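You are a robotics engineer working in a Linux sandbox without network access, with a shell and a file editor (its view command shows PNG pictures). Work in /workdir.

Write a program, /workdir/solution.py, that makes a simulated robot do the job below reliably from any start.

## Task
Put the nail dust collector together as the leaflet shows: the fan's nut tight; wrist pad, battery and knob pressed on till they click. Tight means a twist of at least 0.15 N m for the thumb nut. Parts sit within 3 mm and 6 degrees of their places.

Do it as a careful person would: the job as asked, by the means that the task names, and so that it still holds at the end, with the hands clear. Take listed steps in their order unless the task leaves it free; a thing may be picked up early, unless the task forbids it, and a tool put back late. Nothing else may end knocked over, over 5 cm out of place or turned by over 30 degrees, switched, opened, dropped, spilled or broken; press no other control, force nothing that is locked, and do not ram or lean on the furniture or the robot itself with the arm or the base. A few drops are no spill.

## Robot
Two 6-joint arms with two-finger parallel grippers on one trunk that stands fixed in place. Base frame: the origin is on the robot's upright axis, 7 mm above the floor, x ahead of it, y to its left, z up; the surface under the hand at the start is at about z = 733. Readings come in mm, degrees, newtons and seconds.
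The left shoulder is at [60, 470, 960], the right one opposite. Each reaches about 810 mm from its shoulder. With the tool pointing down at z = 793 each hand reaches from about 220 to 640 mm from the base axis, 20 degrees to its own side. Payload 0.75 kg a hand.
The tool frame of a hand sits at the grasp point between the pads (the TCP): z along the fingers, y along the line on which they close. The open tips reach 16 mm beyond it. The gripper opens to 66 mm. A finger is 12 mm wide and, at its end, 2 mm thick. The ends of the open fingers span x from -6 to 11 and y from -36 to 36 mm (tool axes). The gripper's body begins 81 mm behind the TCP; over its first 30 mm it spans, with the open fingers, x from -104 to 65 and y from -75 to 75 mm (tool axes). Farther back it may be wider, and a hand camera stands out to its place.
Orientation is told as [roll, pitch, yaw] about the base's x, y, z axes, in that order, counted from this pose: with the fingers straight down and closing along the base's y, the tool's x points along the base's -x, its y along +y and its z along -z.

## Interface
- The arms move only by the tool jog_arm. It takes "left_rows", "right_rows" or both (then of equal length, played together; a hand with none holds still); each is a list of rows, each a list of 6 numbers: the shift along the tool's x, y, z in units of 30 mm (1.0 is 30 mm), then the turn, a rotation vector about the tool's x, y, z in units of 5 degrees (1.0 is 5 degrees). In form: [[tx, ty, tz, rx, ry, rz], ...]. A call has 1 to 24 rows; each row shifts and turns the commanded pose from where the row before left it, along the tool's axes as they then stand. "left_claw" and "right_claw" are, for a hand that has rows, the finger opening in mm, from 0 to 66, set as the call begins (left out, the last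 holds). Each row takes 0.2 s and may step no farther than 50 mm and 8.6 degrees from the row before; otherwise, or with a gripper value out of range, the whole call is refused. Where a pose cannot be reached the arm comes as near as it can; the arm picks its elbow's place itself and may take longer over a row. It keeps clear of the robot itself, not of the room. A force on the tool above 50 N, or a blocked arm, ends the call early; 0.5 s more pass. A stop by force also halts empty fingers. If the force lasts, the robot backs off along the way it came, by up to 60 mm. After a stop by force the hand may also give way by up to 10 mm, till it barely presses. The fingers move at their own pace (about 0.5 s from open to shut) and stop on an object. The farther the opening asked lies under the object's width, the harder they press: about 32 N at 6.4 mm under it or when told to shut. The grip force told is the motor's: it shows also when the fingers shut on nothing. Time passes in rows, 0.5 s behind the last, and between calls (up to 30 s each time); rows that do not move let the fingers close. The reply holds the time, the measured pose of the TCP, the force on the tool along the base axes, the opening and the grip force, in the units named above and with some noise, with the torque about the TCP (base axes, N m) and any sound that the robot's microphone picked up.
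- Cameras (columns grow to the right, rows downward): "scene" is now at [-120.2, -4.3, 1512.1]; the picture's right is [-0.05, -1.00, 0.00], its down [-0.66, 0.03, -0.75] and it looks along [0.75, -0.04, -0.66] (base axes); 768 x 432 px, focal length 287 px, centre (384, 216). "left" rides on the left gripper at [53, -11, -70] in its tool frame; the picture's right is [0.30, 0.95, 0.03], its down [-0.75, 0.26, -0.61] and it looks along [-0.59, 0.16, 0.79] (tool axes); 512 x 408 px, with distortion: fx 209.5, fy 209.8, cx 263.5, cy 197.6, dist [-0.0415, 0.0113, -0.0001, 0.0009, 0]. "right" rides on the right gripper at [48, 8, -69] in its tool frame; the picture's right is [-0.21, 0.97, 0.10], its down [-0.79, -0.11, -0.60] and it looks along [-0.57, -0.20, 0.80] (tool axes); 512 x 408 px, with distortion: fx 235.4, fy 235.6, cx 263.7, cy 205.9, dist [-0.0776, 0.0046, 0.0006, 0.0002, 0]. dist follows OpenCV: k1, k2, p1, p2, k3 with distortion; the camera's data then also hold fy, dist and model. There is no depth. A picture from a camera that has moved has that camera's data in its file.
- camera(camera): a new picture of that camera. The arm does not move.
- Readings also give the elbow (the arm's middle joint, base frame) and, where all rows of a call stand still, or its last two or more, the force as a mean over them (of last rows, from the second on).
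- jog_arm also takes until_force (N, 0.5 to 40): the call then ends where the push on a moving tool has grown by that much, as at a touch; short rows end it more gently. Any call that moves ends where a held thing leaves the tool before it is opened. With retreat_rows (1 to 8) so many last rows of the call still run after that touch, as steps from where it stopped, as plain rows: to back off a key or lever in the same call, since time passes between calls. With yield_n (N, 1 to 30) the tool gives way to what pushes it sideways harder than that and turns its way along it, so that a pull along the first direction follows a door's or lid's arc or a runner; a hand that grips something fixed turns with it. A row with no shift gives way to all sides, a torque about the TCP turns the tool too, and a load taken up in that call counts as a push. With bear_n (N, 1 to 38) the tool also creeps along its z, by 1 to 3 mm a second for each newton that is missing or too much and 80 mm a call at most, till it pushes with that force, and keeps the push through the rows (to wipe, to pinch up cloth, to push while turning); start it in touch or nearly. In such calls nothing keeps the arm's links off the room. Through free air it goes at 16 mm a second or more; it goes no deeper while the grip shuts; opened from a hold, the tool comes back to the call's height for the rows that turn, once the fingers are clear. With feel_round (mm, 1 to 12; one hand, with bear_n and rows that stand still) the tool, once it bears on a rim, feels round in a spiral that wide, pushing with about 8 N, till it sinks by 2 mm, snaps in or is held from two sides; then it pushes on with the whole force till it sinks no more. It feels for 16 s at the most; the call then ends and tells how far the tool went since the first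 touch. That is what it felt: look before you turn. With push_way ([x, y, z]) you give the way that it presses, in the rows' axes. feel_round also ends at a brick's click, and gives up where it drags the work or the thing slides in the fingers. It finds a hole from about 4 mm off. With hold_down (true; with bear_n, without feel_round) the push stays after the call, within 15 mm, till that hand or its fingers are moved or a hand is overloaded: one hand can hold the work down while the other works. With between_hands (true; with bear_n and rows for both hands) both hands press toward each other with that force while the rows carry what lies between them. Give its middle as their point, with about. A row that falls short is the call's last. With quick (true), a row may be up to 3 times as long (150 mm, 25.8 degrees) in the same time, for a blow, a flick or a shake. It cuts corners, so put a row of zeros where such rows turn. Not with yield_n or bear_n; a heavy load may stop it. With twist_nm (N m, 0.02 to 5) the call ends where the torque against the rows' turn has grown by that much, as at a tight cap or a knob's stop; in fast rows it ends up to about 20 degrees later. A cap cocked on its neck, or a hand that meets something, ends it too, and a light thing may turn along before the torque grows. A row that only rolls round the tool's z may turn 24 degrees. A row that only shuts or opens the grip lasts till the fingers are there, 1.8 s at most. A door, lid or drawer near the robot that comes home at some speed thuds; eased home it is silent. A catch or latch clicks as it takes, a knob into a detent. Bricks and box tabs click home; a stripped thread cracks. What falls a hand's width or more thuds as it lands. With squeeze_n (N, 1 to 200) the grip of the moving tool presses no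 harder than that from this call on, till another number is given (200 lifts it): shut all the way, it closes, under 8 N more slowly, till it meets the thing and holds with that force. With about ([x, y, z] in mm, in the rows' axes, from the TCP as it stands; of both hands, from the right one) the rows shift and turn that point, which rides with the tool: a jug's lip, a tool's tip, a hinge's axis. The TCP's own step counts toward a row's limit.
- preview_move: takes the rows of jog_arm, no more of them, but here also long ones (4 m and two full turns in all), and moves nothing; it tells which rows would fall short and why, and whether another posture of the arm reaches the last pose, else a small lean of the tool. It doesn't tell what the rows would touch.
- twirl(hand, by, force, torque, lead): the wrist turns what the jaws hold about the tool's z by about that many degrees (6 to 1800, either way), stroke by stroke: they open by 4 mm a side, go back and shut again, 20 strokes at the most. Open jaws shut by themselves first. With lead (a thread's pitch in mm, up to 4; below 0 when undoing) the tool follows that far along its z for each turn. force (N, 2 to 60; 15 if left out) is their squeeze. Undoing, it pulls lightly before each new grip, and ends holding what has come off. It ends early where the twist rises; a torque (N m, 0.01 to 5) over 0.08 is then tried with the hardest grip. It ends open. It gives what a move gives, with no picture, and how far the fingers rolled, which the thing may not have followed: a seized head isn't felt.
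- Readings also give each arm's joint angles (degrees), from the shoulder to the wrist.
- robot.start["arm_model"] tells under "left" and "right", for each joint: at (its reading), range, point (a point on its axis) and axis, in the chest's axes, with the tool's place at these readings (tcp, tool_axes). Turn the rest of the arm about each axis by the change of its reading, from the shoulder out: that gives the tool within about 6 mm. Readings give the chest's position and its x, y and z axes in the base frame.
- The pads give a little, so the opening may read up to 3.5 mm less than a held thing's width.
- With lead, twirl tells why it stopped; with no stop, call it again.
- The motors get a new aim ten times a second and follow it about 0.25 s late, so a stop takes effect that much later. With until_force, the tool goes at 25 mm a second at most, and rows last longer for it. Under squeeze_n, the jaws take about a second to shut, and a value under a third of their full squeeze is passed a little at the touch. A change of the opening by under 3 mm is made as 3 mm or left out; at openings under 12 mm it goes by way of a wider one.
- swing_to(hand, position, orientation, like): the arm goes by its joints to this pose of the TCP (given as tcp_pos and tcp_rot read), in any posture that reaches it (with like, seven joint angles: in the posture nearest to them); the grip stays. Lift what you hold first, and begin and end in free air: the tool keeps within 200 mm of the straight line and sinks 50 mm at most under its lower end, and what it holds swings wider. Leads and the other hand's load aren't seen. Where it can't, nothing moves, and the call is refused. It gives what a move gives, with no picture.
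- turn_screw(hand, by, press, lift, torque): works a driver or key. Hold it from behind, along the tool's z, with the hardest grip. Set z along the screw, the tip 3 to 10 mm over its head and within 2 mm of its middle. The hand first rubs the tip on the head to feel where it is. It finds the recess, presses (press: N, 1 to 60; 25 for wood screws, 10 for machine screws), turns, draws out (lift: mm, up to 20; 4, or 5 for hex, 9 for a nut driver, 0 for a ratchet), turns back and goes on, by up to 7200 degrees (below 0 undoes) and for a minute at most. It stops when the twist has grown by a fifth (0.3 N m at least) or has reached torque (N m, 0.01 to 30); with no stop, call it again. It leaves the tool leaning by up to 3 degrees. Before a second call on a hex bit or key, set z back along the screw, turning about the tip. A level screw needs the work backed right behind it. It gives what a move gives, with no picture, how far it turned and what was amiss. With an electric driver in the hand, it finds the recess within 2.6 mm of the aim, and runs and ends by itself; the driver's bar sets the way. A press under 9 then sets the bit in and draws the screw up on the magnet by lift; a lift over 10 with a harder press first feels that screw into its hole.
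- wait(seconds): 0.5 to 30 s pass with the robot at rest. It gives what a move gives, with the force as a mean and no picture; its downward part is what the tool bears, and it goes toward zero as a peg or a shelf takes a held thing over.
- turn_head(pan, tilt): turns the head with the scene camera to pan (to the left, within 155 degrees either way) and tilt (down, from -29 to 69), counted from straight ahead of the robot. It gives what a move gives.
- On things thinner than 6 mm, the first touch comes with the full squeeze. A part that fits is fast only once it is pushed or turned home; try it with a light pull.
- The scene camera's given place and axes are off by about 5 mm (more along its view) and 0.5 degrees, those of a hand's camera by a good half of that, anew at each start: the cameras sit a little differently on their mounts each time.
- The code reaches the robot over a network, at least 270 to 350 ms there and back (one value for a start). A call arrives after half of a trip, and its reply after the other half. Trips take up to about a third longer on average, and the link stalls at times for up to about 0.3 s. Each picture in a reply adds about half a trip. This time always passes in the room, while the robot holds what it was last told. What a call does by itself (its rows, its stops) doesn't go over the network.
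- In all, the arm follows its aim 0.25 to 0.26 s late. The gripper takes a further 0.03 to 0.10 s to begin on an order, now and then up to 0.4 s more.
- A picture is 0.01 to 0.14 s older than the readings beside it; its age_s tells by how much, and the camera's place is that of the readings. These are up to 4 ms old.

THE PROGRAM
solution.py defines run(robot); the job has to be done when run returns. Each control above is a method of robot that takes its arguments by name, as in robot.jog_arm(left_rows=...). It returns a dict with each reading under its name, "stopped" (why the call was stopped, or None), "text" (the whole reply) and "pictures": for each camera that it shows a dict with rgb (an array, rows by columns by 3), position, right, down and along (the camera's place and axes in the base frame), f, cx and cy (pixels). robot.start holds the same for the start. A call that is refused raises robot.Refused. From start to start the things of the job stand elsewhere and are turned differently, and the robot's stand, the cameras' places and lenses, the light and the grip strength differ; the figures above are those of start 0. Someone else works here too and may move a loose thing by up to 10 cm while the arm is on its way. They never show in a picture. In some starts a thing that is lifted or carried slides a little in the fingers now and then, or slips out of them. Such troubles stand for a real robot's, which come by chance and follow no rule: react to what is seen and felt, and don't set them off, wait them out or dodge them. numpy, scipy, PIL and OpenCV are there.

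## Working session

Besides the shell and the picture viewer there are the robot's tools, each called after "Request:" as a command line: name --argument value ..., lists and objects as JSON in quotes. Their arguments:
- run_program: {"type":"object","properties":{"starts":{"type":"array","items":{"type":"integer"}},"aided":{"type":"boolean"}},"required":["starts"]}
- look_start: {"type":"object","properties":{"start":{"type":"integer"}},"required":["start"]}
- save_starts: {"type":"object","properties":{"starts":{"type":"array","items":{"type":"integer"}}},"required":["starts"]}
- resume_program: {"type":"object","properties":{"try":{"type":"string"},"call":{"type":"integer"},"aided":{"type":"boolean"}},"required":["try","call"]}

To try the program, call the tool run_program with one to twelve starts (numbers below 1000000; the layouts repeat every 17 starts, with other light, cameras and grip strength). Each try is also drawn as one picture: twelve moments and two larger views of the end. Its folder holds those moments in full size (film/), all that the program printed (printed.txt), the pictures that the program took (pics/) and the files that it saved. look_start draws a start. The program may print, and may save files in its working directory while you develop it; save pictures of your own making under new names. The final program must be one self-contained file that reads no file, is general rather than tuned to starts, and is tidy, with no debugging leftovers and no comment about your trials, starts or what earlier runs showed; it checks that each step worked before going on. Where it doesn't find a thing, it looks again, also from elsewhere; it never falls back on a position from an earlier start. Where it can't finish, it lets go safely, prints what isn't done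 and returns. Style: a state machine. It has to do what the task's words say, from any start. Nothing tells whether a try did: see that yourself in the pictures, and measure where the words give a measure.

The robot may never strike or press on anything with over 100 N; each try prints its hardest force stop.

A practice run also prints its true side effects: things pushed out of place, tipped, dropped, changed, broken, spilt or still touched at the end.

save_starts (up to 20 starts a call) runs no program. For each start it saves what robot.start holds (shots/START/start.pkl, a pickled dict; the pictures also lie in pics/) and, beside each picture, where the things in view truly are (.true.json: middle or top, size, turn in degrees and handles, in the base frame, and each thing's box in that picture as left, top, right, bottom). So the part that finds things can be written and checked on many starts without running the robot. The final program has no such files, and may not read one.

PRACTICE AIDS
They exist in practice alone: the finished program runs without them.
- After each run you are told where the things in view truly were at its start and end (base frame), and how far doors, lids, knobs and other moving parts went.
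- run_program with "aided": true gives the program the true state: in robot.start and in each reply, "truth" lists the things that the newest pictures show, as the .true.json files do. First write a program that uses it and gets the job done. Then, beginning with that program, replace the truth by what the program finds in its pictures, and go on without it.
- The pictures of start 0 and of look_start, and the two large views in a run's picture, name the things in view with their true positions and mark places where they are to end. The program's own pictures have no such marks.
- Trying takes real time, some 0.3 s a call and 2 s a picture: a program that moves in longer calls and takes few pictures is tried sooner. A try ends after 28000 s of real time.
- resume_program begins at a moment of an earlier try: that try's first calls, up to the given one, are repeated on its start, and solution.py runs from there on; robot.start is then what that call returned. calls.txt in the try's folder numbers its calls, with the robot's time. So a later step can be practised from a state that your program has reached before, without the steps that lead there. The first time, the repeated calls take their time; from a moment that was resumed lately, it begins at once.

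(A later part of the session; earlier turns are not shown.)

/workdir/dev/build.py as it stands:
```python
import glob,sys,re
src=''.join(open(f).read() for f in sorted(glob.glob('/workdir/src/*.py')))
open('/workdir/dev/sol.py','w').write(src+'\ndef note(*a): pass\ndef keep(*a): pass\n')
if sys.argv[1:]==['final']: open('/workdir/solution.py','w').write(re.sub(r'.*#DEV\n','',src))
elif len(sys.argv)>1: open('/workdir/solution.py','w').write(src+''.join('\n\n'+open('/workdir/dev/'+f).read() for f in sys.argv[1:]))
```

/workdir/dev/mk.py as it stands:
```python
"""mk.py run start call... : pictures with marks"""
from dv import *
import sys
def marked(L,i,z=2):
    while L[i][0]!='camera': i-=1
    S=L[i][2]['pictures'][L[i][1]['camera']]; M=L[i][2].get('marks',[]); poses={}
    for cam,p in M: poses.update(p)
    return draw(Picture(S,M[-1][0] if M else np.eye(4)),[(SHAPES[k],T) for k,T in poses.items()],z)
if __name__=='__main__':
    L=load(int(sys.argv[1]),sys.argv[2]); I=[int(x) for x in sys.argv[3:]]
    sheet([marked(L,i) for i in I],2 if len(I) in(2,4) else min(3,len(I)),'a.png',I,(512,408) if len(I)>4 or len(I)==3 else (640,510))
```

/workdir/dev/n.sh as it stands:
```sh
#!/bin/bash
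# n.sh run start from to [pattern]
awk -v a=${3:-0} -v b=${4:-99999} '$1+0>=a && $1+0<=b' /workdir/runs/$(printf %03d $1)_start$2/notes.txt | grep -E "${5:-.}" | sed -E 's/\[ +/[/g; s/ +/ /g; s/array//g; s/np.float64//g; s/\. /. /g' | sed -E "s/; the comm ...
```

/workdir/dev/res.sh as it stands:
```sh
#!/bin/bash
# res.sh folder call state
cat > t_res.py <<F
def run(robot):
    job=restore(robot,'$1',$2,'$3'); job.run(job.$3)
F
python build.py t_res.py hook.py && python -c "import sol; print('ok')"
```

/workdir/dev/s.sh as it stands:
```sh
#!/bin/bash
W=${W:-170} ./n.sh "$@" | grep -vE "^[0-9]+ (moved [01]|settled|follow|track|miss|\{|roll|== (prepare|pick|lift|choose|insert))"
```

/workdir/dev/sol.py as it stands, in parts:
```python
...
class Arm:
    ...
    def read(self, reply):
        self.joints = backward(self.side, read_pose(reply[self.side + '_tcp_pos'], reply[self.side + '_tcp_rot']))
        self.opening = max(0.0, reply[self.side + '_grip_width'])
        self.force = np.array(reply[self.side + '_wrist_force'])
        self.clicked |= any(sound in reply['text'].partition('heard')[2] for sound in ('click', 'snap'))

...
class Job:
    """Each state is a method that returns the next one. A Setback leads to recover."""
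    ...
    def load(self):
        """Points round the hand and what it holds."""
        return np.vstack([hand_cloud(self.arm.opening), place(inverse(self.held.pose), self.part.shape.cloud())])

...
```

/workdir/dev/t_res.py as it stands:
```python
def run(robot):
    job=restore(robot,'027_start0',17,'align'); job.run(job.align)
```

Request:
resume_program --try "027_start0" --call 382 --aided true

```text
start 0: the program ran to its end; ended at 847 s after 1 calls; force stops 0; side effects: dc pad is still touched; picture: runs/028_start0/film.png
truly, at the start (base frame, mm): dust collector base middle [526.0, 29.0, 759.0], turned -168.0 degrees; black fan rotor middle [584.0, 183.0, 748.0], turned -47.0 degrees; white fan duct middle [508.0, 364.0, 777.0], turned 47.0 degrees; teal carbon filter middle [477.0, -335.0, 746.0], turned 8.0 degrees; yellow pleated filter middle [435.0, -205.0, 746.0], turned 104.0 degrees; metal grille middle [615.0, -144.0, 746.0], turned 116.0 degrees; thumb nut middle [403.0, 164.0, 739.0], turned -66.0 degrees; pink wrist pad middle [627.0, -289.0, 756.0], turned -76.0 degrees; blue battery pack middle [389.0, 451.0, 750.0], turned -170.0 degrees; black speed knob middle [690.0, -240.0, 741.0], turned -60.0 degrees; duct board middle [499.0, 330.0, 740.0], turned -103.0 degrees
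truly, at the end (base frame, mm): dust collector base middle [346.0, -49.0, 759.0], turned -165.0 degrees; white fan duct middle [383.0, -40.0, 788.0], turned -165.0 degrees; yellow pleated filter middle [386.0, -52.0, 815.0], turned -165.0 degrees; metal grille middle [387.0, -51.0, 831.0], turned -165.0 degrees; pink wrist pad middle [448.0, -34.0, 913.0], turned 112.0 degrees; blue battery pack middle [389.0, 451.0, 750.0], turned -170.0 degrees; black speed knob middle [690.0, -240.0, 741.0], turned -60.0 degrees; filter board middle [514.0, -249.0, 742.0], turned -76.0 degrees; leaflet middle [795.0, 80.0, 865.0], turned -83.0 degrees; duct board middle [499.0, 330.0, 740.0], turned -103.0 degrees
d(), self.name), 22)
    ~~~~~~~~~^^^^^^^^^^^^^^^^^^^^^^^^^^^^^^^^^^^^^^^^^^^^^^^^^^^^^^^^^^^^
  File "solution.py", line 866, in glide
    self.follow(aims, pace, opening)
    ~~~~~~~~~~~^^^^^^^^^^^^^^^^^^^^^
  File "solution.py", line 839, in follow
    reply = self.jog(rows[first:first + 24], **claw)
  File "solution.py", line 823, in jog
    self.read(reply)
    ~~~~~~~~~^^^^^^^
  File "solution.py", line 793, in read
    self.clicked |= any(sound in reply['text'].partition('heard')[2] for sound in ('click', 'snap'))
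    ^^^^^^^^^^^^
AttributeError: 'Arm' object has no attribute 'clicked'
```

```bash
cd /workdir/dev; sed -i 's/|track|/|/' s.sh; ./s.sh 28 0 | head -150
```

```text
0 == align pad right
1 Traceback (most recent call last):
 File "solution.py", line 1839, in run
 try: main(Tap(robot))
 ~~~~^^^^^^^^^^^^
 File "solution.py", line 1810, in run
 job=restore(robot,'027_start0',17,'align'); job.run(job.align)
 ~~~~~~~^^^^^^^^^^^
 File "solution.py", line 1317, in run
 state = state()
 File "solution.py", line 1676, in align
 self.travel(arm.solve(tools[np.argmax(counts / (1 + length(tools[:, :3, 3] - goal[:3, 3]) / 300))]))
 ~~~~~~~~~~~^^^^^^^^^^^^^^^^^^^^^^^^^^^^^^^^^^^^^^^^^^^^^^^^^^^^^^^^^^^^^^^^^^^^^^^^^^^^^^^^^^^^^^^^^
 File "solution.py", line 1342, in travel
 arm.glide(self.planner.path(arm, joints, self.load(), self.name), 22)
 ~~~~~~~~~^^^^^^^^^^^^^^^^^^^^^^^^^^^^^^^^^^^^^^^^^^^^^^^^^^^^^^^^^^^^
 File "solution.py", line 866, in glide
 self.follow(aims, pace, opening)
 ~~~~~~~~~~~^^^^^^^^^^^^^^^^^^^^^
 File "solution.py", line 839, in follow
 reply = self.jog(rows[first:first + 24], **claw)
 File "solution.py", line 823, in jog
 self.read(reply)
 ~~~~~~~~~^^^^^^^
 File "solution.py", line 793, in read
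 self.clicked |= any(sound in reply['text'].partition('heard')[2] for sound in ('click', 'snap'))
 ^^^^^^^^^^^^
AttributeError: 'Arm' object has no attribute 'clicked'
1 cpu 0.13
```

```bash
cd /workdir/dev; python - <<'E'
import re
s=open('hook.py').read()
s=re.sub(r"    for a in job.arms: a.__dict__.*\n","""    class R: start = pickle.load(open('/workdir/shots/0/start.pkl', 'rb'))
    new = Job(R)
    for a, b in zip([job, job.bench, job.planner, job.calibration] + job.arms, [new, new.bench, new.planner, new.calibration] + new.arms): a.__dict__ = {**b.__dict__, **a.__dict__}
""",s)
open('hook.py','w').write(s)
E
./res.sh 027_start0 17 align
```

```text
ok
```

Request:
resume_program --try "027_start0" --call 382 --aided true

```text
start 0: the program ran to its end; ended at 1217 s after 167 calls; force stops 0; side effects: none; picture: runs/029_start0/film.png
truly, at the start (base frame, mm): dust collector base middle [526.0, 29.0, 759.0], turned -168.0 degrees; black fan rotor middle [584.0, 183.0, 748.0], turned -47.0 degrees; white fan duct middle [508.0, 364.0, 777.0], turned 47.0 degrees; teal carbon filter middle [477.0, -335.0, 746.0], turned 8.0 degrees; yellow pleated filter middle [435.0, -205.0, 746.0], turned 104.0 degrees; metal grille middle [615.0, -144.0, 746.0], turned 116.0 degrees; thumb nut middle [403.0, 164.0, 739.0], turned -66.0 degrees; pink wrist pad middle [627.0, -289.0, 756.0], turned -76.0 degrees; blue battery pack middle [389.0, 451.0, 750.0], turned -170.0 degrees; black speed knob middle [690.0, -240.0, 741.0], turned -60.0 degrees; duct board middle [499.0, 330.0, 740.0], turned -103.0 degrees
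truly, at the end (base frame, mm): dust collector base middle [346.0, -52.0, 759.0], turned -164.0 degrees; white fan duct middle [383.0, -41.0, 788.0], turned -164.0 degrees; yellow pleated filter middle [385.0, -53.0, 815.0], turned -164.0 degrees; metal grille middle [386.0, -53.0, 831.0], turned -164.0 degrees; pink wrist pad middle [367.0, 13.0, 832.0], turned -164.0 degrees; blue battery pack middle [284.0, -106.0, 789.0], turned 16.0 degrees; black speed knob middle [690.0, -240.0, 741.0], turned -60.0 degrees; filter board middle [514.0, -249.0, 742.0], turned -76.0 degrees; purple t-shirt middle [906.0, -344.0, 776.0], its own corners (two of the hem, then the upper outer ends) [[798.0, -347.0, 750.0], [918.0, -324.0, 738.0], [818.0, -456.0, 742.0], [822.0, -280.0, 738.0]], the middle of its top edge [1029.0, -351.0, 745.0], 13% lying open; white laundry tub middle [914.0, -355.0, 769.0], turned -85.0 degrees; duct board middle [501.0, 328.0, 740.0], turned -103.0 degrees; leaflet middle [795.0, 80.0, 865.0], turned -83.0 degrees
battery: it is not on its seat
battery: not found
battery: not found
battery: not found
battery: not found
```

```bash
cd /workdir/dev; ./s.sh 29 0 | head -150
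```

```text
0 == align pad right
3 hold 0 0 0.86 35 [-0.4 0.1 0.1 -0.2 0.3 0.1] w 26.20
3 track duct 0.84 0.83 214 all 0.83 214 [-2.7 -1.5 -0.1 0 0 0.4]
6 hold 0 0 0.80 35 [0.4 -0.1 0.3 -0.1 -0.9 -0.2] w 26.20
6 track duct 0.81 0.83 99 all 0.51 272 [0.2 0.4 -0.2 0 0 -0.5]
10 leant [-30 -4.3 0 ] [1.5 0.8 3.5 -0.5 0 0 ] [-2.9 -3.8 3.5]
11 entered [-2.3 -2.4 11. 6.2 -3.8 -0.2] [-1. -0.2 0.8] (T([-36. , -52.8, 109.5]), -1.0, 8)
12 sink [0.1 -0.5 3.2 -0.2 -0.1 0.2] [-3.9 -7.5 -0.3] (T([-39.2, -57.1, 102.5]), -1.0, 2)
13 hold 0 0 0.71 35 [0 0.1 0.2 0 1. -0.5] w 26.20
13 sunk [-0.4 -0.4 3.3 -0.1 0.8 -0.4] (T([-39.2, -57.1, 102.5]), -1.0, 2)
14 push 6 [2.6 4.6 7.5] [-1.1 -1. -2.9] True
15 in [-1.8 -0.9 0.2 -0.3 1. -0.4] (T([-39. , -56.1, 99.5]), 0.0, 0)
17 == check pad right
19 track duct 0.87 0.87 107 all 0.86 107 [1.7 1.4 -0.1 0 0 -0.1]
19 check 0.94 64 [-0.4 -0.9 -1.8 1.1 -0.9 0.4] (T([-39. , -56.1, 99.5]), 0.0, 0)
21 == find battery right
23 recognise battery 1.00 60 74 [398.6 423.4 18.3 -90 -7.4 7.7] moved 28.89
25 track battery 0.66 0.70 74 all 0.72 74 [2.2 3.3 2.6 -0.4 -0.1 -8.7]
25 relay inf 17.90 415
25 plan 17.90 left tilt 60.00 lean 0 at [0 -6.5 57.9]
28 track battery 0.80 0.80 60 all 0.64 134 [-0.8 -3.2 -2.1 0 -0.2 2.4]
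33 track battery 0.09 0.83 60 all 0.78 60 [-11.7 -2.5 -5.2 -2.9 15.8 5.9]
36 track battery 0.86 0.86 58 all 0.48 118 [0 0.1 -1. 0.5 -1.4 -2.1]
39 hold 0 0 0.90 48 [-0.2 -0.2 -0.3 -1.2 -0.2 -0.4] w 37.40
39 == set_down battery left
39 set down [345. 150 0 0 0 160.]
42 hold 0 0 0.69 48 [-0.4 0.4 0.4 1.1 2.4 -0.3] w 37.40
49 == find battery left
51 recognise battery 0.89 74 74 [347.3 146.5 0 -2.3 4.7 159.7] moved 1.67
53 track battery 0.65 0.80 74 all 0.81 74 [-4.6 -10.3 -3.1 -7.8 2.6 -1. ]
53 relay inf 9.56 415
53 plan 9.56 left tilt 0.00 lean 0 at [0 -3. 59.2]
56 track battery 0.58 0.77 74 all 0.77 74 [6.9 5.8 4.5 4.4 -4.7 1.7]
58 track battery 0.66 0.70 71 all 0.68 145 [0 -0.2 0.3 -0.3 0 -0.3]
61 hold 0 0 0.80 50 [0.6 0.3 0.3 0.1 -1. -1. ] w 37.40
61 == set_down battery left
61 set down [285. 75. 0 0 0 80.]
63 hold 0 0 0.96 50 [0.4 -0.2 -0.5 0.1 -0.5 0.3] w 37.40
72 == find battery left
74 recognise battery 0.84 74 74 [289.7 76.8 0.5 -2.1 -5.4 81.5] moved 8.42
76 track battery 0.80 0.81 74 all 0.74 148 [-1.3 2.5 -0.5 2.1 1.1 2.3]
76 plan 1.78 right tilt 10.00 lean 0 at [1.9 0 62.3]
81 track battery 0.84 0.84 74 all 0.82 74 [0.4 2.8 -1.5 2.5 1.5 -2.8]
83 track battery 0.72 0.74 74 all 0.69 148 [-0.8 0.2 1. 0.3 0.6 0.2]
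86 hold 0 0 0.90 50 [0.5 0.5 0.3 1.9 -1.8 0.3] w 22.00
86 == align battery right
86 path 15 15 35 -0.14
89 hold 0 0 0.64 50 [-0.4 0.1 -0.1 -0.9 3. -0.1] w 22.00
89 track base 0.87 0.88 119 all 0.88 119 [-0.3 -0.8 0.1 0 0 -0.3]
92 hold 12 28 0.61 51 [0.1 -0.1 -0.3 -0.6 0.8 0 ] w 22.00
92 track base 0.85 0.85 117 all 0.84 237 [-0.2 0.1 0.2 0 0 0 ]
100 down [-0.3 -0.3 19.5 0.1 -0.6 0.3] [-0.8 -2.1 3.8] (T([62.5, 35.3, 73.4]), -180.0, 1)
101 feel [-6.3 -1. 2.7] 
102 entered [0 0 16. -0.2 -0.8 1.4] [-0.2 0.7 2.2] (T([60.5, 36. , 72.3]), 179.0, 9)
103 sink [0 -0.8 15.1 0.1 0 -0.4] [-0.5 -0.8 11.6] (T([60.5, 36. , 71.3]), 177.0, 11)
104 hold 0 0 0.66 44 [0.2 -0.3 1.1 -0.7 -2.1 0 ] w 21.70
104 sunk [-2.2 -1.2 16.2 -0.5 2.1 -0.5] (T([60.5, 36. , 71.3]), 177.0, 11)
105 sink [-3.3 -2.2 16.9 -0.4 0.8 -0.3] [-4.3 -6.4 9.8] (T([59. , 34.3, 72.3]), 177.0, 10)
106 hold 0 0 0.65 43 [0.1 0 0.1 0 -0.5 0 ] w 21.70
107 push 6 [0.2 0.7 10.5] [0 -0.1 0 ] False
108 push 11 [-0.3 3.3 11.4] [-2.7 -1. -1.2] False
109 push 16 [-3.5 0.3 13.9] [-9.1 -3.2 -6.2] False
110 push 21 [-4.9 3. 9.8] [-19.6 -7.7 -18.8] False
111 push 26 [3.6 3.7 23.8] [-22.3 -9.5 -23.7] False
112 in [20.4 0.8 -7.1 1.1 -1.8 1.1] (T([74.8, 35. , 56.3]), -180.0, 47)
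114 == check battery right
116 track base 0.54 0.55 182 all 0.53 183 [1.5 -1.9 0 0 0 1. ]
116 check 0.28 74 [-0.2 -0.1 21.7 -0.6 0.6 -0.2] (T([74.8, 35. , 56.3]), -180.0, 47)
116 SETBACK it is not on its seat
116 == recover battery right
122 == find battery right
124 recognise battery 0.43 74 74 [666.2 -346.6 13.8 -90.3 -11.4 9.5] moved 33.86
126 track battery 0.43 0.46 65 all 0.29 140 [-3.4 -0.7 1. 1.6 -0.9 -2.6]
128 recognise battery 0.41 74 74 [663. -347.5 12.8 -89.5 -11.3 10.6] moved 32.78
130 track battery 0.39 0.41 74 all 0.31 148 [-6.1 6.3 4.5 -6.9 -2.1 2.1]
130 SETBACK not found
130 == recover battery right
135 == find battery right
137 recognise battery 0.42 74 74 [666.3 -346.1 13.9 -90.3 -11.3 9.7] moved 33.52
139 track battery 0.43 0.46 65 all 0.29 140 [-2.9 -0.2 0.5 1.4 -0.8 -2.6]
141 recognise battery 0.42 74 74 [663.2 -347.6 12.9 -89.6 -11.3 10.5] moved 33.06
143 track battery 0.41 0.41 74 all 0.22 148 [-4.5 4.3 2.6 -5.5 -2.4 -1.9]
143 SETBACK not found
143 == recover battery right
148 == find battery right
150 recognise battery 0.42 74 74 [666.2 -346.3 13.9 -90.3 -11.3 9.8] moved 33.57
152 track battery 0.44 0.45 66 all 0.26 148 [-2.1 1.2 -0.2 -1. 0.7 3.9]
154 recognise battery 0.42 74 74 [662.9 -347.7 13.5 -89.6 -11.1 10.6] moved 32.95
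156 track battery 0.41 0.41 74 all 0.32 148 [4.9 6.6 -0.6 -2.7 1.5 2.5]
156 SETBACK not found
156 == recover battery right
161 == find battery right
163 recognise battery 0.39 74 74 [666.4 -346.1 13.9 -90.2 -11.3 9.8] moved 33.43
165 recognise battery 0.41 74 74 [662.4 -347.1 14.1 -89.1 -11.1 11.1] moved 32.01
167 track battery 0.41 0.42 74 all 0.23 148 [1.7 -0.8 4.2 1.2 -0.5 -1.7]
167 SETBACK not found
167 cpu 29.50
```

```bash
cd /workdir/dev; python mk.py 29 0 23 25 33 51 53 76 83 92 104
```

```text
(no output)
```

View /workdir/pics/a.png

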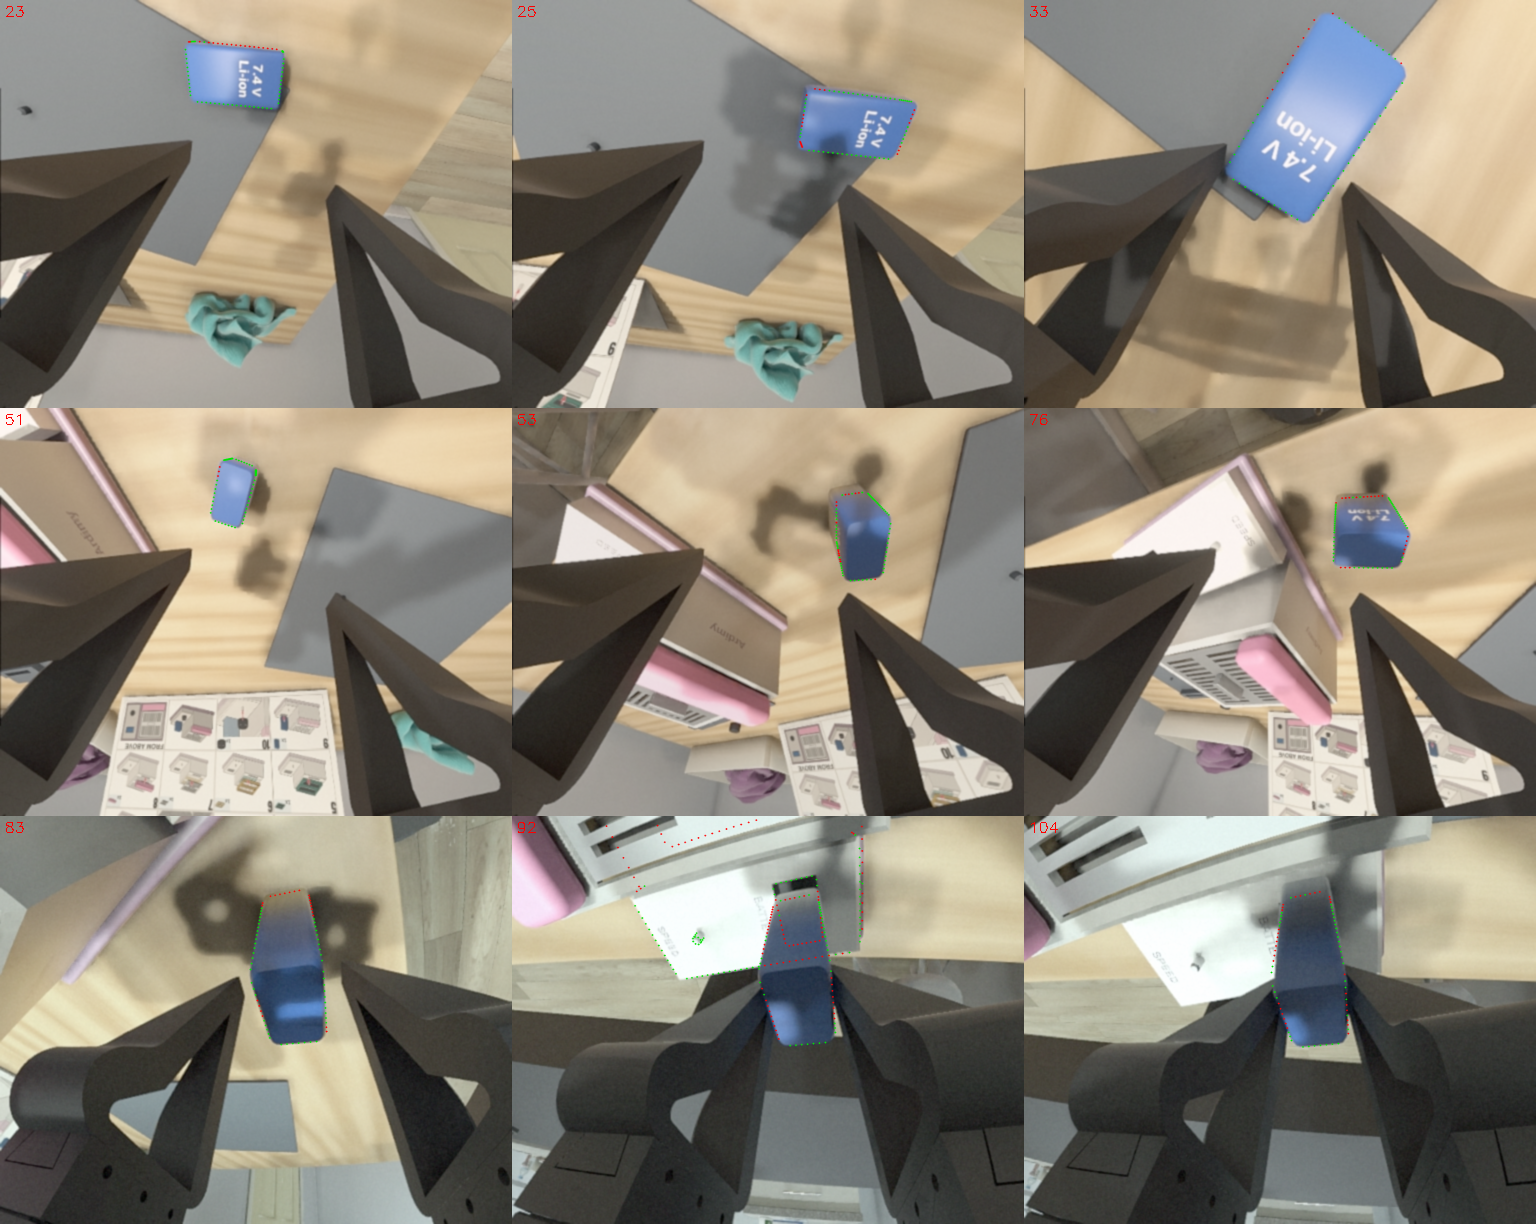

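```bash
cd /workdir/dev; python mk.py 29 0 42 56 61 74 81 116
```

```text
(no output)
```

View /workdir/pics/a.png

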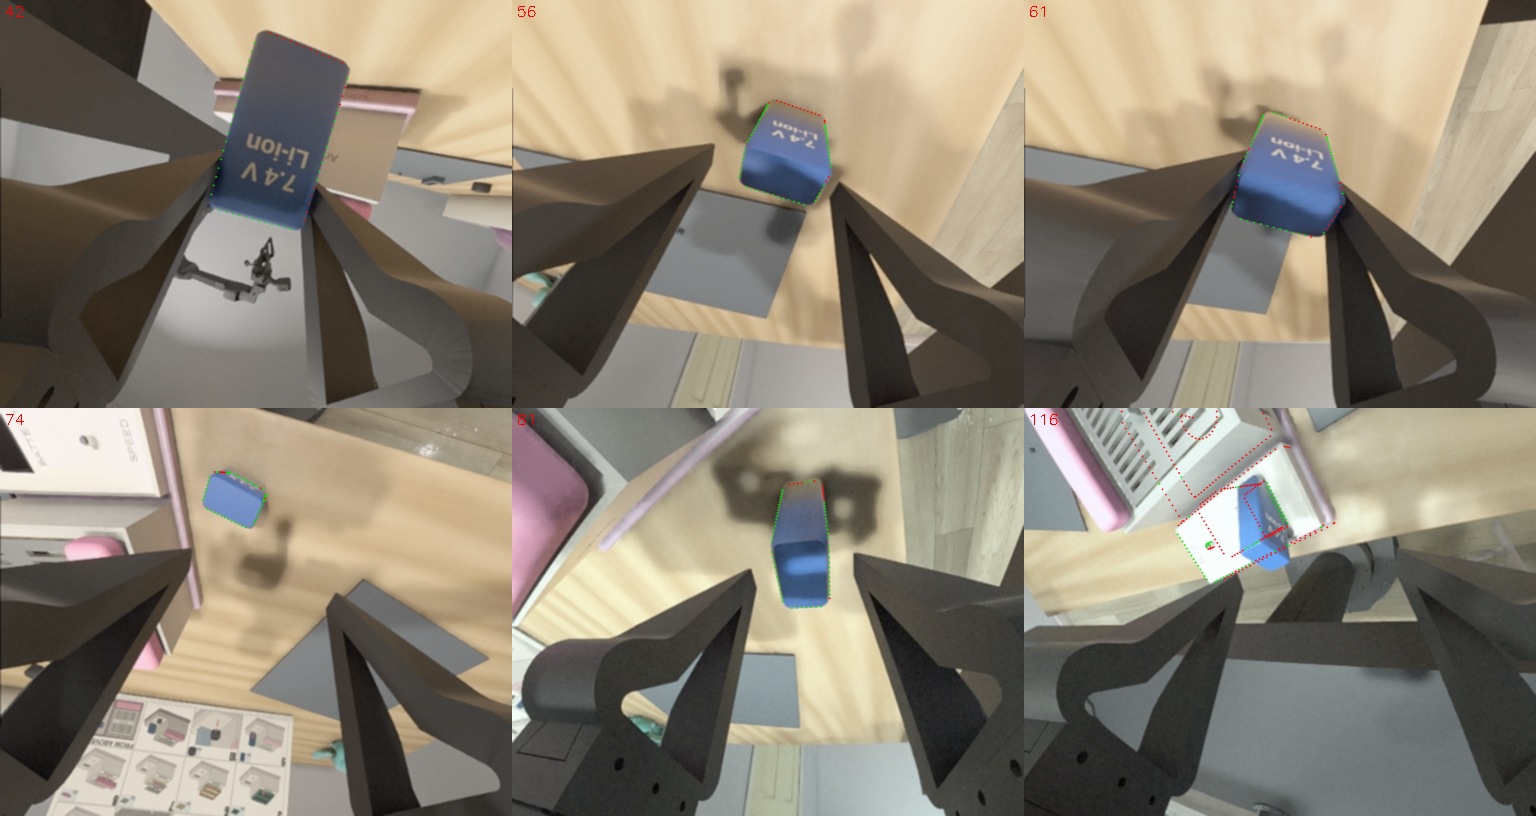

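```bash
cd /workdir; ls; wc -l src/*.py; cat src/a_geometry.py src/b_outline.py
```

```text
dev
pics
runs
shots
solution.py
src
start0
  130 src/a_geometry.py
   74 src/b_outline.py
  207 src/c_parts.py
  178 src/d_vision.py
  172 src/e_calibration.py
  181 src/f_arm.py
  138 src/g_bench.py
  189 src/h_planner.py
  537 src/i_job.py
 1806 total
"""Puts the nail dust collector together with two arms.

The scene camera finds the parts, the hand cameras measure them by fitting edge
models, and a state machine (class Job) takes them to their seats in the order of
the leaflet. Lengths are in mm, angles in degrees, and poses are 4 x 4 matrices.
"""
import itertools
import math
from collections import Counter, namedtuple

import cv2
import numpy as np


# ---------------------------------------------------------------- geometry

UP = np.array([0.0, 0.0, 1.0])


def shift(x=0.0, y=0.0, z=0.0):
    pose = np.eye(4)
    pose[:3, 3] = x, y, z
    return pose


def turn(x=0.0, y=0.0, z=0.0):
    """The pose that turns by the rotation vector (x, y, z)."""
    pose = np.eye(4)
    pose[:3, :3] = cv2.Rodrigues(np.radians([x, y, z]))[0]
    return pose


def nudge(step):
    """The pose of a six-vector: a shift and a rotation vector."""
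    pose = turn(*step[3:])
    pose[:3, 3] = step[:3]
    return pose


def inverse(pose):
    back = np.zeros(pose.shape)
    back[..., :3, :3] = pose[..., :3, :3].swapaxes(-1, -2)
    back[..., :3, 3:] = -back[..., :3, :3] @ pose[..., :3, 3:]
    back[..., 3, 3] = 1
    return back


def between(first, second):
    """The six-vector that leads from the first pose to the second, in the first one's axes."""
    step = inverse(first) @ second
    return np.r_[step[:3, 3], np.degrees(cv2.Rodrigues(step[:3, :3])[0].ravel())]


def place(pose, points):
    return np.asarray(points, float) @ pose[:3, :3].T + pose[:3, 3]


def scaled(pose, scale):
    pose = pose.copy()
    pose[..., :3, 3] *= scale
    return pose


def length(vectors):
    return np.linalg.norm(vectors, axis=-1)


def unit(vectors):
    return vectors / (length(vectors)[..., None] + 1e-9)


def bearing(vector):
    return np.degrees(np.arctan2(vector[1], vector[0]))


def arccos(value):
    return np.degrees(np.arccos(np.clip(value, -1, 1)))


def ring(count):
    """Unit vectors spread evenly round the z axis."""
    angles = np.arange(count) * 2 * np.pi / count
    return np.c_[np.cos(angles), np.sin(angles), np.zeros(count)]


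def lattice(low, high, pitch):
    """Points that fill a box, its corners included."""
    axes = [np.linspace(a, b, math.ceil((b - a) / pitch) + 1) for a, b in zip(low, high)]
    return np.stack(np.meshgrid(*axes, indexing='ij'), -1).reshape(-1, len(low))


class Box:
    def __init__(self, low, high):
        self.low, self.high = np.array(low, float), np.array(high, float)

    def distance(self, points):
        beyond = np.maximum(self.low - points, points - self.high)
        return length(np.maximum(beyond, 0)) + np.minimum(beyond.max(-1), 0)

    def hides(self, points, eye):
        rays = np.where(np.abs(eye - points) < 1e-6, 1e-6, eye - points)
        a, b = (self.low + 0.4 - points) / rays, (self.high - 0.4 - points) / rays
        return np.maximum(np.minimum(a, b).max(1), 0) < np.minimum(np.maximum(a, b).min(1), 1)

    def cloud(self):
        return lattice(self.low, self.high, 20)


class Drum:
    """An upright cylinder."""

    def __init__(self, radius, bottom, top, x=0.0, y=0.0):
        self.radius, self.bottom, self.top, self.axis = radius, bottom, top, np.array([x, y])

    def distance(self, points):
        beyond = np.c_[length(points[:, :2] - self.axis) - self.radius,
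                       np.maximum(self.bottom - points[:, 2], points[:, 2] - self.top)]
        return length(np.maximum(beyond, 0)) + np.minimum(beyond.max(-1), 0)

    def hides(self, points, eye):
        rays = np.where(np.abs(eye - points) < 1e-6, 1e-6, eye - points)
        a, b = ((z - points[:, 2]) / rays[:, 2] for z in (self.bottom + 0.4, self.top - 0.4))
        enter, leave = np.maximum(np.minimum(a, b), 0), np.minimum(np.maximum(a, b), 1)
        start, along = points[:, :2] - self.axis, rays[:, :2]
        nearest = np.clip(-(start * along).sum(1) / (along ** 2).sum(1), enter, leave)
        return (enter < leave) & (length(start + along * nearest[:, None]) < self.radius - 0.4)

    def cloud(self):
        disc = np.vstack([ring(12) * self.radius, ring(5) * self.radius / 2])
        return np.vstack([disc + [*self.axis, z] for z in (self.bottom, self.top)])


# ---------------------------------------------------------------- edge models

# How the inner side of an edge differs from the outer one, as weights on log(red, green, blue).
ANY, DARK, LIGHT, TEAL, YELLOW, PINK, BLUE = range(7)
TINTS = np.array([[0, 0, 0], [-.2, -.2, -.2], [.2, .2, .2], [-1, .9, .1], [.5, .5, -1],
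                  [1.1, -1.8, .7], [-.3, -.7, 1]], np.float32)


class Shape:
    """Sampled edges of a thing, and solids that fill it. Edges run anticlockwise round their inner side."""

    def __init__(self, *solids, envelopes=()):
        self.opaque, self.solids = solids, solids + envelopes
        self.samples = np.zeros((0, 15))
        self.fine = False  # edges added while this is set show only from near by

    def add(self, points, tangents, tint=ANY, radius=0.0, quadrant=np.zeros(6)):
        """With a radius, the edge is the contour of a cylinder round the points, within that quadrant."""
        rows = np.full((len(points), 15), float(self.fine))
        rows[:, :3], rows[:, 3:6], rows[:, 6], rows[:, 7], rows[:, 8:14] = points, tangents, tint, radius, quadrant
        self.samples = np.vstack([self.samples, rows])

    def line(self, start, end, count, *look):
        start, end = np.array(start, float), np.array(end, float)
        shares = (np.arange(count) + 0.75) / (count + 0.5)
        self.add(start + shares[:, None] * (end - start), unit(end - start), *look)

    def rectangle(self, centre, half, counts, tint=ANY):
        corners = np.array([[-1, -1, 0], [1, -1, 0], [1, 1, 0], [-1, 1, 0]]) * [*half, 0] + centre
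        for i in range(4):
            self.line(corners[i], corners[(i + 1) % 4], counts[i % 2], tint)

    def circle(self, centre, radius, count, *look):
        self.add(ring(count) * radius + centre, np.cross([0, 0, 1], ring(count)), *look)

    def rod(self, start, end, count, *look):
        self.line(start, end, count, *look)
        self.line(end, start, count, *look)

    def rounded_box(self, low, high, radius, counts, tint=ANY, underside=True):
        ends = {-1: np.array(low, float) + radius, 1: np.array(high, float) - radius}
        for i, side_j, side_k in itertools.product(range(3), (-1, 1), (-1, 1)):
            j, k = (i + 1) % 3, (i + 2) % 3
            quadrant = np.r_[side_j * np.eye(3)[j], side_k * np.eye(3)[k]]
            if underside or min(quadrant[2], quadrant[5]) >= 0:
                start, end = ends[-1].copy(), ends[1].copy()
                start[[j, k]] = end[[j, k]] = ends[side_j][j], ends[side_k][k]
                self.rod(start, end, counts[i], tint, radius, quadrant)

    def hides(self, points, eye):
        return np.any([solid.hides(points, eye) for solid in self.solids], 0)

    def distance(self, points):
        return np.min([solid.distance(points) for solid in self.solids], 0)

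    def cloud(self):
        return np.vstack([solid.cloud() for solid in self.solids])

    def seen_from(self, pose, eye):
        """Points, tangents and tints of the edges that show from the eye when the shape is at the pose."""
        eye = place(inverse(pose), eye)
        points, tangents, tints, radii, first, second, fine = np.split(self.samples, [3, 6, 7, 8, 11, 14], 1)
        toward = eye - points
        toward -= tangents * (toward * tangents).sum(1, keepdims=True)
        sine = np.minimum(radii / (length(toward)[:, None] + 1e-9), 1)
        outward = unit(toward) * sine + np.cross(tangents, unit(toward)) * np.sqrt(1 - sine ** 2)
        points = points + outward * radii
        shown = ((outward * first).sum(1) >= 0) & ((outward * second).sum(1) >= 0) & (sine[:, 0] < 0.8)
        shown &= (fine[:, 0] == 0) | (length(eye) < 550)
        for solid in self.opaque:
            shown &= ~solid.hides(points + 0.45 * outward * radii, eye)
        return place(pose, points[shown]), tangents[shown] @ pose[:3, :3].T, tints[shown, 0].astype(int)
```

```bash
cd /workdir; cat src/c_parts.py
```

```text
# ---------------------------------------------------------------- the parts

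# Sections of the finger on the tool's +y side: z, least and most x, least and most y beyond the pad.
FINGER = ((16.2, -1.7, 7.9, 0, 2.9), (-20, -15, 15, 3, 19), (-32, -19.5, 18, 4.5, 25), (-64, -22, 19, 5, 36))
PAD_MIDDLE, PAD_HALF, TIP = 3.0, 4.8, 16.2
PINCH = shift(PAD_MIDDLE, 0, TIP - 5)

# Places on the base, whose x runs toward the console and whose y toward the battery.
FAN = (-38.5, 11.5)
WELL = (65.5, 34.6)
PIN = (65.5, -34.7)
BOARD = 5.5  # thickness of the two boards on the table
HEIGHT_DOUBT = 2.5  # how deep a thing may seem to lie in the table or a board


def base_shape():
    shape = Shape(Box((-103, -77.5, 0), (103, 77.5, 16.8)), Box((30.2, -71.8, 0), (99.7, 71.8, 39.9)),
                  Drum(3, 17, 53.5, *FAN), Drum(2.5, 40, 49.5, *PIN))
    shape.rounded_box((FAN[0] - 51.8, FAN[1] - 51.8, 17.1), (FAN[0] + 51.8, FAN[1] + 51.8, 22.5), 0.1, (22, 22, 2), DARK)
    shape.rectangle((*WELL, 40.4), (20.5, 12.8), (12, 8), DARK)
    shape.circle((*FAN, 21.8), 19.8, 30, LIGHT)
    shape.circle((*FAN, 53.5), 2.9, 8)
    shape.rod((*FAN, 25), (*FAN, 51), 5, ANY, 3.8)
    shape.circle((*PIN, 49.5), 2.8, 8)
    shape.rod((*PIN, 40.4), (*PIN, 49.5), 3, ANY, 2.8)
    shape.rounded_box((29.7, -72.4, 13.3), (100.2, 72.4, 40.4), 3.8, (14, 28, 3), underside=False)
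    shape.rounded_box((-104, -78.2, -2), (104, 78.2, 17.1), 3.6, (30, 24, 2), BLUE, underside=False)
    return shape


def rotor_shape():
    shape = Shape(Drum(16.3, 0, 19.2), envelopes=(Drum(44.7, 1, 10),))
    shape.circle((0, 0, 19.2), 16.2, 32)
    shape.circle((0, 0, 19.2), 4, 24, DARK)
    blade = ((17, 3, 1.2), (32, 4, 1.2), (44.7, 12.3, 1.2), (44.7, 45.9, 10.2), (32, 43.4, 10.4), (17, 45, 10.8))
    for yaw in np.arange(7) * 360 / 7:
        corners = [place(turn(z=yaw + angle), (radius, 0, z)) for radius, angle, z in blade]
        for start, end, count in zip(corners, corners[1:], (2, 3, 5, 3, 2)):
            shape.line(start, end, count)
    return shape


def add_slots(shape, middle, height):
    """Adds the grille's slots to a shape."""
    shape.fine = True
    for x, y in itertools.product((np.arange(12) - 5.5) * 7.7, (-27, 27)):
        shape.rectangle((x, middle + y, height), (1.9, 18.1), (1, 2), DARK)


def duct_shape(covered=False):
    shape = Shape(Box((-60.6, -72.1, 0), (-53, 72.1, 77.2)), Box((53, -72.1, 0), (60.6, 72.1, 77.2)),
                  Box((-60.6, 64.5, 0), (60.6, 72.1, 77.2)), Box((-60.6, -72.1, 0), (60.6, -41.5, 77.2)),
                  envelopes=(Box((-54, -42, 40), (54, 65, 43.5)),))
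    shape.rectangle((0, 0, 77.2), (60.6, 72.1), (26, 30))
    shape.rectangle((0, 0, 0.6), (60.6, 72.1), (14, 16))
    for x, y in itertools.product((-60.6, 60.6), (-72.1, 72.1)):
        shape.line((x, y, 0), (x, y, 77.2), 10)
    shape.rectangle((0, -57.4, 77.2), (30.6, 4.9), (18, 5), DARK)
    if covered:
        add_slots(shape, FAN[1], 79.4)
        return shape
    shape.rectangle((0, FAN[1], 77.2), (52.5, 52.5), (22, 22), DARK)
    shape.fine = True
    for bar, gap, side in itertools.product(np.arange(-3, 4) * 14.44, np.array([-1.5, -0.5, 0.5, 1.5]) * 14.44, (-1, 1)):
        shape.add([(bar + 1.3 * side, FAN[1] + gap, 44)], (0, side, 0), LIGHT)
        shape.add([(gap, FAN[1] + bar + 1.3 * side, 44)], (-side, 0, 0), LIGHT)
    return shape


def body_shape(duct):
    """The base with the duct on it."""
    base, offset = base_shape(), PARTS['duct'].seat[:3, 3]
    shape = Shape(*base.solids, *[Box(box.low + offset, box.high + offset) for box in duct.solids])
    shape.samples = np.vstack([base.samples, duct.samples[duct.samples[:, -1] == 0] + np.r_[offset, np.zeros(12)]])
    return shape


def filter_shape(tint):
    bars = [Box((-52, y - half, 0), (52, y + half, 15.5)) for y, half in ((-50, 2), (0, 3.7), (50, 2))]
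    shape = Shape(Box((-52, -52, 0), (52, 52, 5.8)), *bars, *[Box((x - 2, -52, 0), (x + 2, 52, 15.5)) for x in (-50, 50)])
    shape.rounded_box((-52, -52, 0.5), (52, 52, 15.5), 0.1, (22, 22, 2), tint)
    for y in (-25.85, 25.85):
        shape.rectangle((0, y, 5.8), (-48, 22.15), (16, 7), tint)
    shape.fine = True
    for y in (-25.85, 25.85):
        shape.rectangle((0, y, 15.5), (48, 22.15), (20, 9))
    return shape


def grille_shape():
    shape = Shape(Box((-52.2, -52.2, 0), (52.2, 52.2, 4.6)), Box((-17, -2.9, 0), (17, 2.9, 15.4)))
    shape.rectangle((0, 0, 4.6), (52.2, 52.2), (30, 30))
    add_slots(shape, 0, 4.6)
    shape.rectangle((0, 0, 15.4), (17, 2.9), (8, 2))
    return shape


def wheel_shape(height, tint):
    """A cylinder with chamfered ends."""
    shape = Shape(Drum(13.3, 1, height - 1), Drum(12.3, 0, height))
    shape.circle((0, 0, height), 12.3, 20)
    shape.circle((0, 0, height - 1.1), 13.4, 28, tint, 0, np.c_[ring(28) * 0 + (0, 0, 1), ring(28) - (0, 0, 1)])
    shape.circle((0, 0, 1.1), 13.4, 28, tint)
    shape.rod((0, 0, 1), (0, 0, height - 1), 4, tint, 13.4)
    return shape


def nut_shape():
    shape = wheel_shape(12.5, YELLOW)
    shape.circle((0, 0, 12.5), 3.9, 16, DARK)
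    return shape


def pad_shape():
    shape = Shape(Box((-55.8, -11.5, 12.8), (55.8, 11.5, 30.2)), Box((-30, -4.3, 0), (30, 4.3, 12)),
                  envelopes=(Box((-57.6, -13.3, 11), (57.6, 13.3, 32)),))
    shape.rounded_box((-57.6, -13.3, 11), (57.6, 13.3, 32), 6, (18, 9, 5), PINK)
    return shape


def battery_shape():
    shape = Shape(Box((-18.3, -10.8, 0.7), (18.3, 10.8, 66.7)), envelopes=(Box((-19, -11.6, 0), (19, 11.6, 67.5)),))
    shape.rounded_box((-19, -11.6, 0), (19, 11.6, 67.5), 2.5, (12, 7, 18), BLUE)
    return shape


def board_shape():
    shape = Shape(Box((-139, -146, -20), (139, 146, BOARD - HEIGHT_DOUBT)))
    shape.rectangle((0, 0, BOARD), (137.5, 144.7), (28, 28), BLUE)
    return shape


def leaflet_point(across, up):
    """The point of the leaflet's face at these shares of its width and height."""
    return np.array([420 * across - 210, 150 * up - 92, 265 * up])


def leaflet_shape():
    shape = Shape(envelopes=tuple(Box(leaflet_point(0, up) - (12, 16, 0), (222, 100, 265 * up + 45)) for up in np.arange(7) / 7))
    corners = [leaflet_point(*corner) for corner in ((0, 0), (1, 0), (1, 1), (0, 1))]
    for i in range(4):
        shape.line(corners[i], corners[(i + 1) % 4], (30, 16)[i % 2], LIGHT)
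    return shape


# A way for a part to lie on a level surface: its pose over the middle of its footprint, and the
# turn about the vertical after which it looks the same again.
Rest = namedtuple('Rest', 'pose period')
# The tool's pose in the part's frame, the part's width there, and the cost of choosing this grasp.
Grasp = namedtuple('Grasp', 'pose width cost')
# seat: the pose in the host's frame; turns: the yaws that it may have there; entry: how far above the
# seat it meets its guide; hold: how it is fastened; foot: the half sides of the rectangle that goes into a close
# guide, below zero for one that goes over it.
Part = namedtuple('Part', 'shape rests grasps host seat turns entry hold foot', defaults=(None, None))


def grasps(point, bite, width, yaws, tilts=range(-50, 51, 10), cost=0.0, tilt_cost=1.0):
    """Grasps from above with the fingertips `bite` beyond the point, tilted about the closing line."""
    found = []
    for yaw, tilt in itertools.product(yaws, tilts):
        sag = PAD_HALF * abs(math.sin(math.radians(tilt))) - bite * (1 - math.cos(math.radians(tilt)))
        pose = shift(*point) @ shift(z=max(sag, 0)) @ turn(z=yaw) @ turn(y=180 + tilt) @ shift(-PAD_MIDDLE, 0, bite - TIP)
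        found.append(Grasp(pose, width, cost + tilt_cost * (tilt / 30) ** 2))
    return found


def upright(period):
    return [Rest(np.eye(4), period)]


def filter_part(tint, height):
    by_frame = [grasp for x, y in itertools.product((-50, 50), (-22, 22)) for grasp in grasps((x, y, 11.8), 3.7, 4, CROSSWISE, cost=2)]
    return Part(filter_shape(tint), upright(180), grasps((0, 0, 11.8), 3.7, 7.4, HALVES) + by_frame, 'duct', shift(0, FAN[1], height),
                HALVES, 77.2 - height, foot=(52, 52))


ROUND, HALVES, CROSSWISE = range(0, 360, 15), (0, 180), (90, 270)
PARTS = {
    'base': Part(base_shape(), upright(360), grasps((*FAN, 36), 8, 7.6, ROUND), None, None, None, 0),
    'rotor': Part(rotor_shape(), upright(360 / 7), grasps((0, 0, 15.7), 3.5, 32.6, ROUND), 'base', shift(*FAN, 21.8),
                  ROUND, 31.7),
    'nut': Part(nut_shape(), upright(0), grasps((0, 0, 7.5), 5, 26.6, ROUND), 'base', shift(*FAN, 41.3), ROUND, 12.2, 'screw'),
    'duct': Part(duct_shape(), upright(360),
                 [grasp for point, width, yaws in (((56.5, -5, 65), 8, CROSSWISE), ((-56.5, -5, 65), 8, CROSSWISE),
                                                   ((0, 68.1, 65), 8, HALVES), ((0, -56.5, 65), 31, HALVES))
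                  for grasp in grasps(point, 12, width, yaws)],
                 'base', shift(FAN[0], 0, 17.1), (0,), 5.4, foot=(-56, -66)),
    'teal filter': filter_part(TEAL, 43.2),
    'yellow filter': filter_part(YELLOW, 58.8),
    'grille': Part(grille_shape(), upright(180), grasps((0, 0, 11), 4.2, 5.8, HALVES) + grasps((0, 0, 11), 4.2, 34, CROSSWISE, cost=2),
                   'duct', shift(0, FAN[1], 74.8), HALVES, 2.4, foot=(52, 52)),
    'pad': Part(pad_shape(), upright(180), grasps((0, 0, 22), 6, 26.6, HALVES), 'duct', shift(0, -57.4, 66.2),
                HALVES, 11, 'click', (30, 4.3)),
    'battery': Part(battery_shape(), [Rest(shift(0, -33.7, 11.6) @ turn(x=-90), 180)] + upright(180),
                    grasps((0, 0, 50), 7, 38.4, CROSSWISE, range(-120, 121, 10), tilt_cost=0.1)
                    + grasps((0, 0, 55), 10, 23.2, HALVES), 'base', shift(*WELL, 20), (0,), 20.4, 'click'),
    'knob': Part(wheel_shape(17.4, DARK), upright(0), grasps((0, 0, 11), 6, 26.8, ROUND), 'base', shift(*PIN, 40.4),
                 ROUND, 9.1, 'click'),
}
BOARDS = {'left board': 1, 'right board': -1}
SHAPES = {'trunk': Shape(Box((100, -700, 0), (178, 700, 140))), 'leaflet': leaflet_shape(), **dict.fromkeys(BOARDS, board_shape()),
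          **{name: part.shape for name, part in PARTS.items()}}
# How the first part looks once the second is fitted.
LOOKS = {('base', 'duct'): body_shape(duct_shape()), ('base', 'grille'): body_shape(duct_shape(covered=True)),
         ('duct', 'grille'): duct_shape(covered=True)}
```

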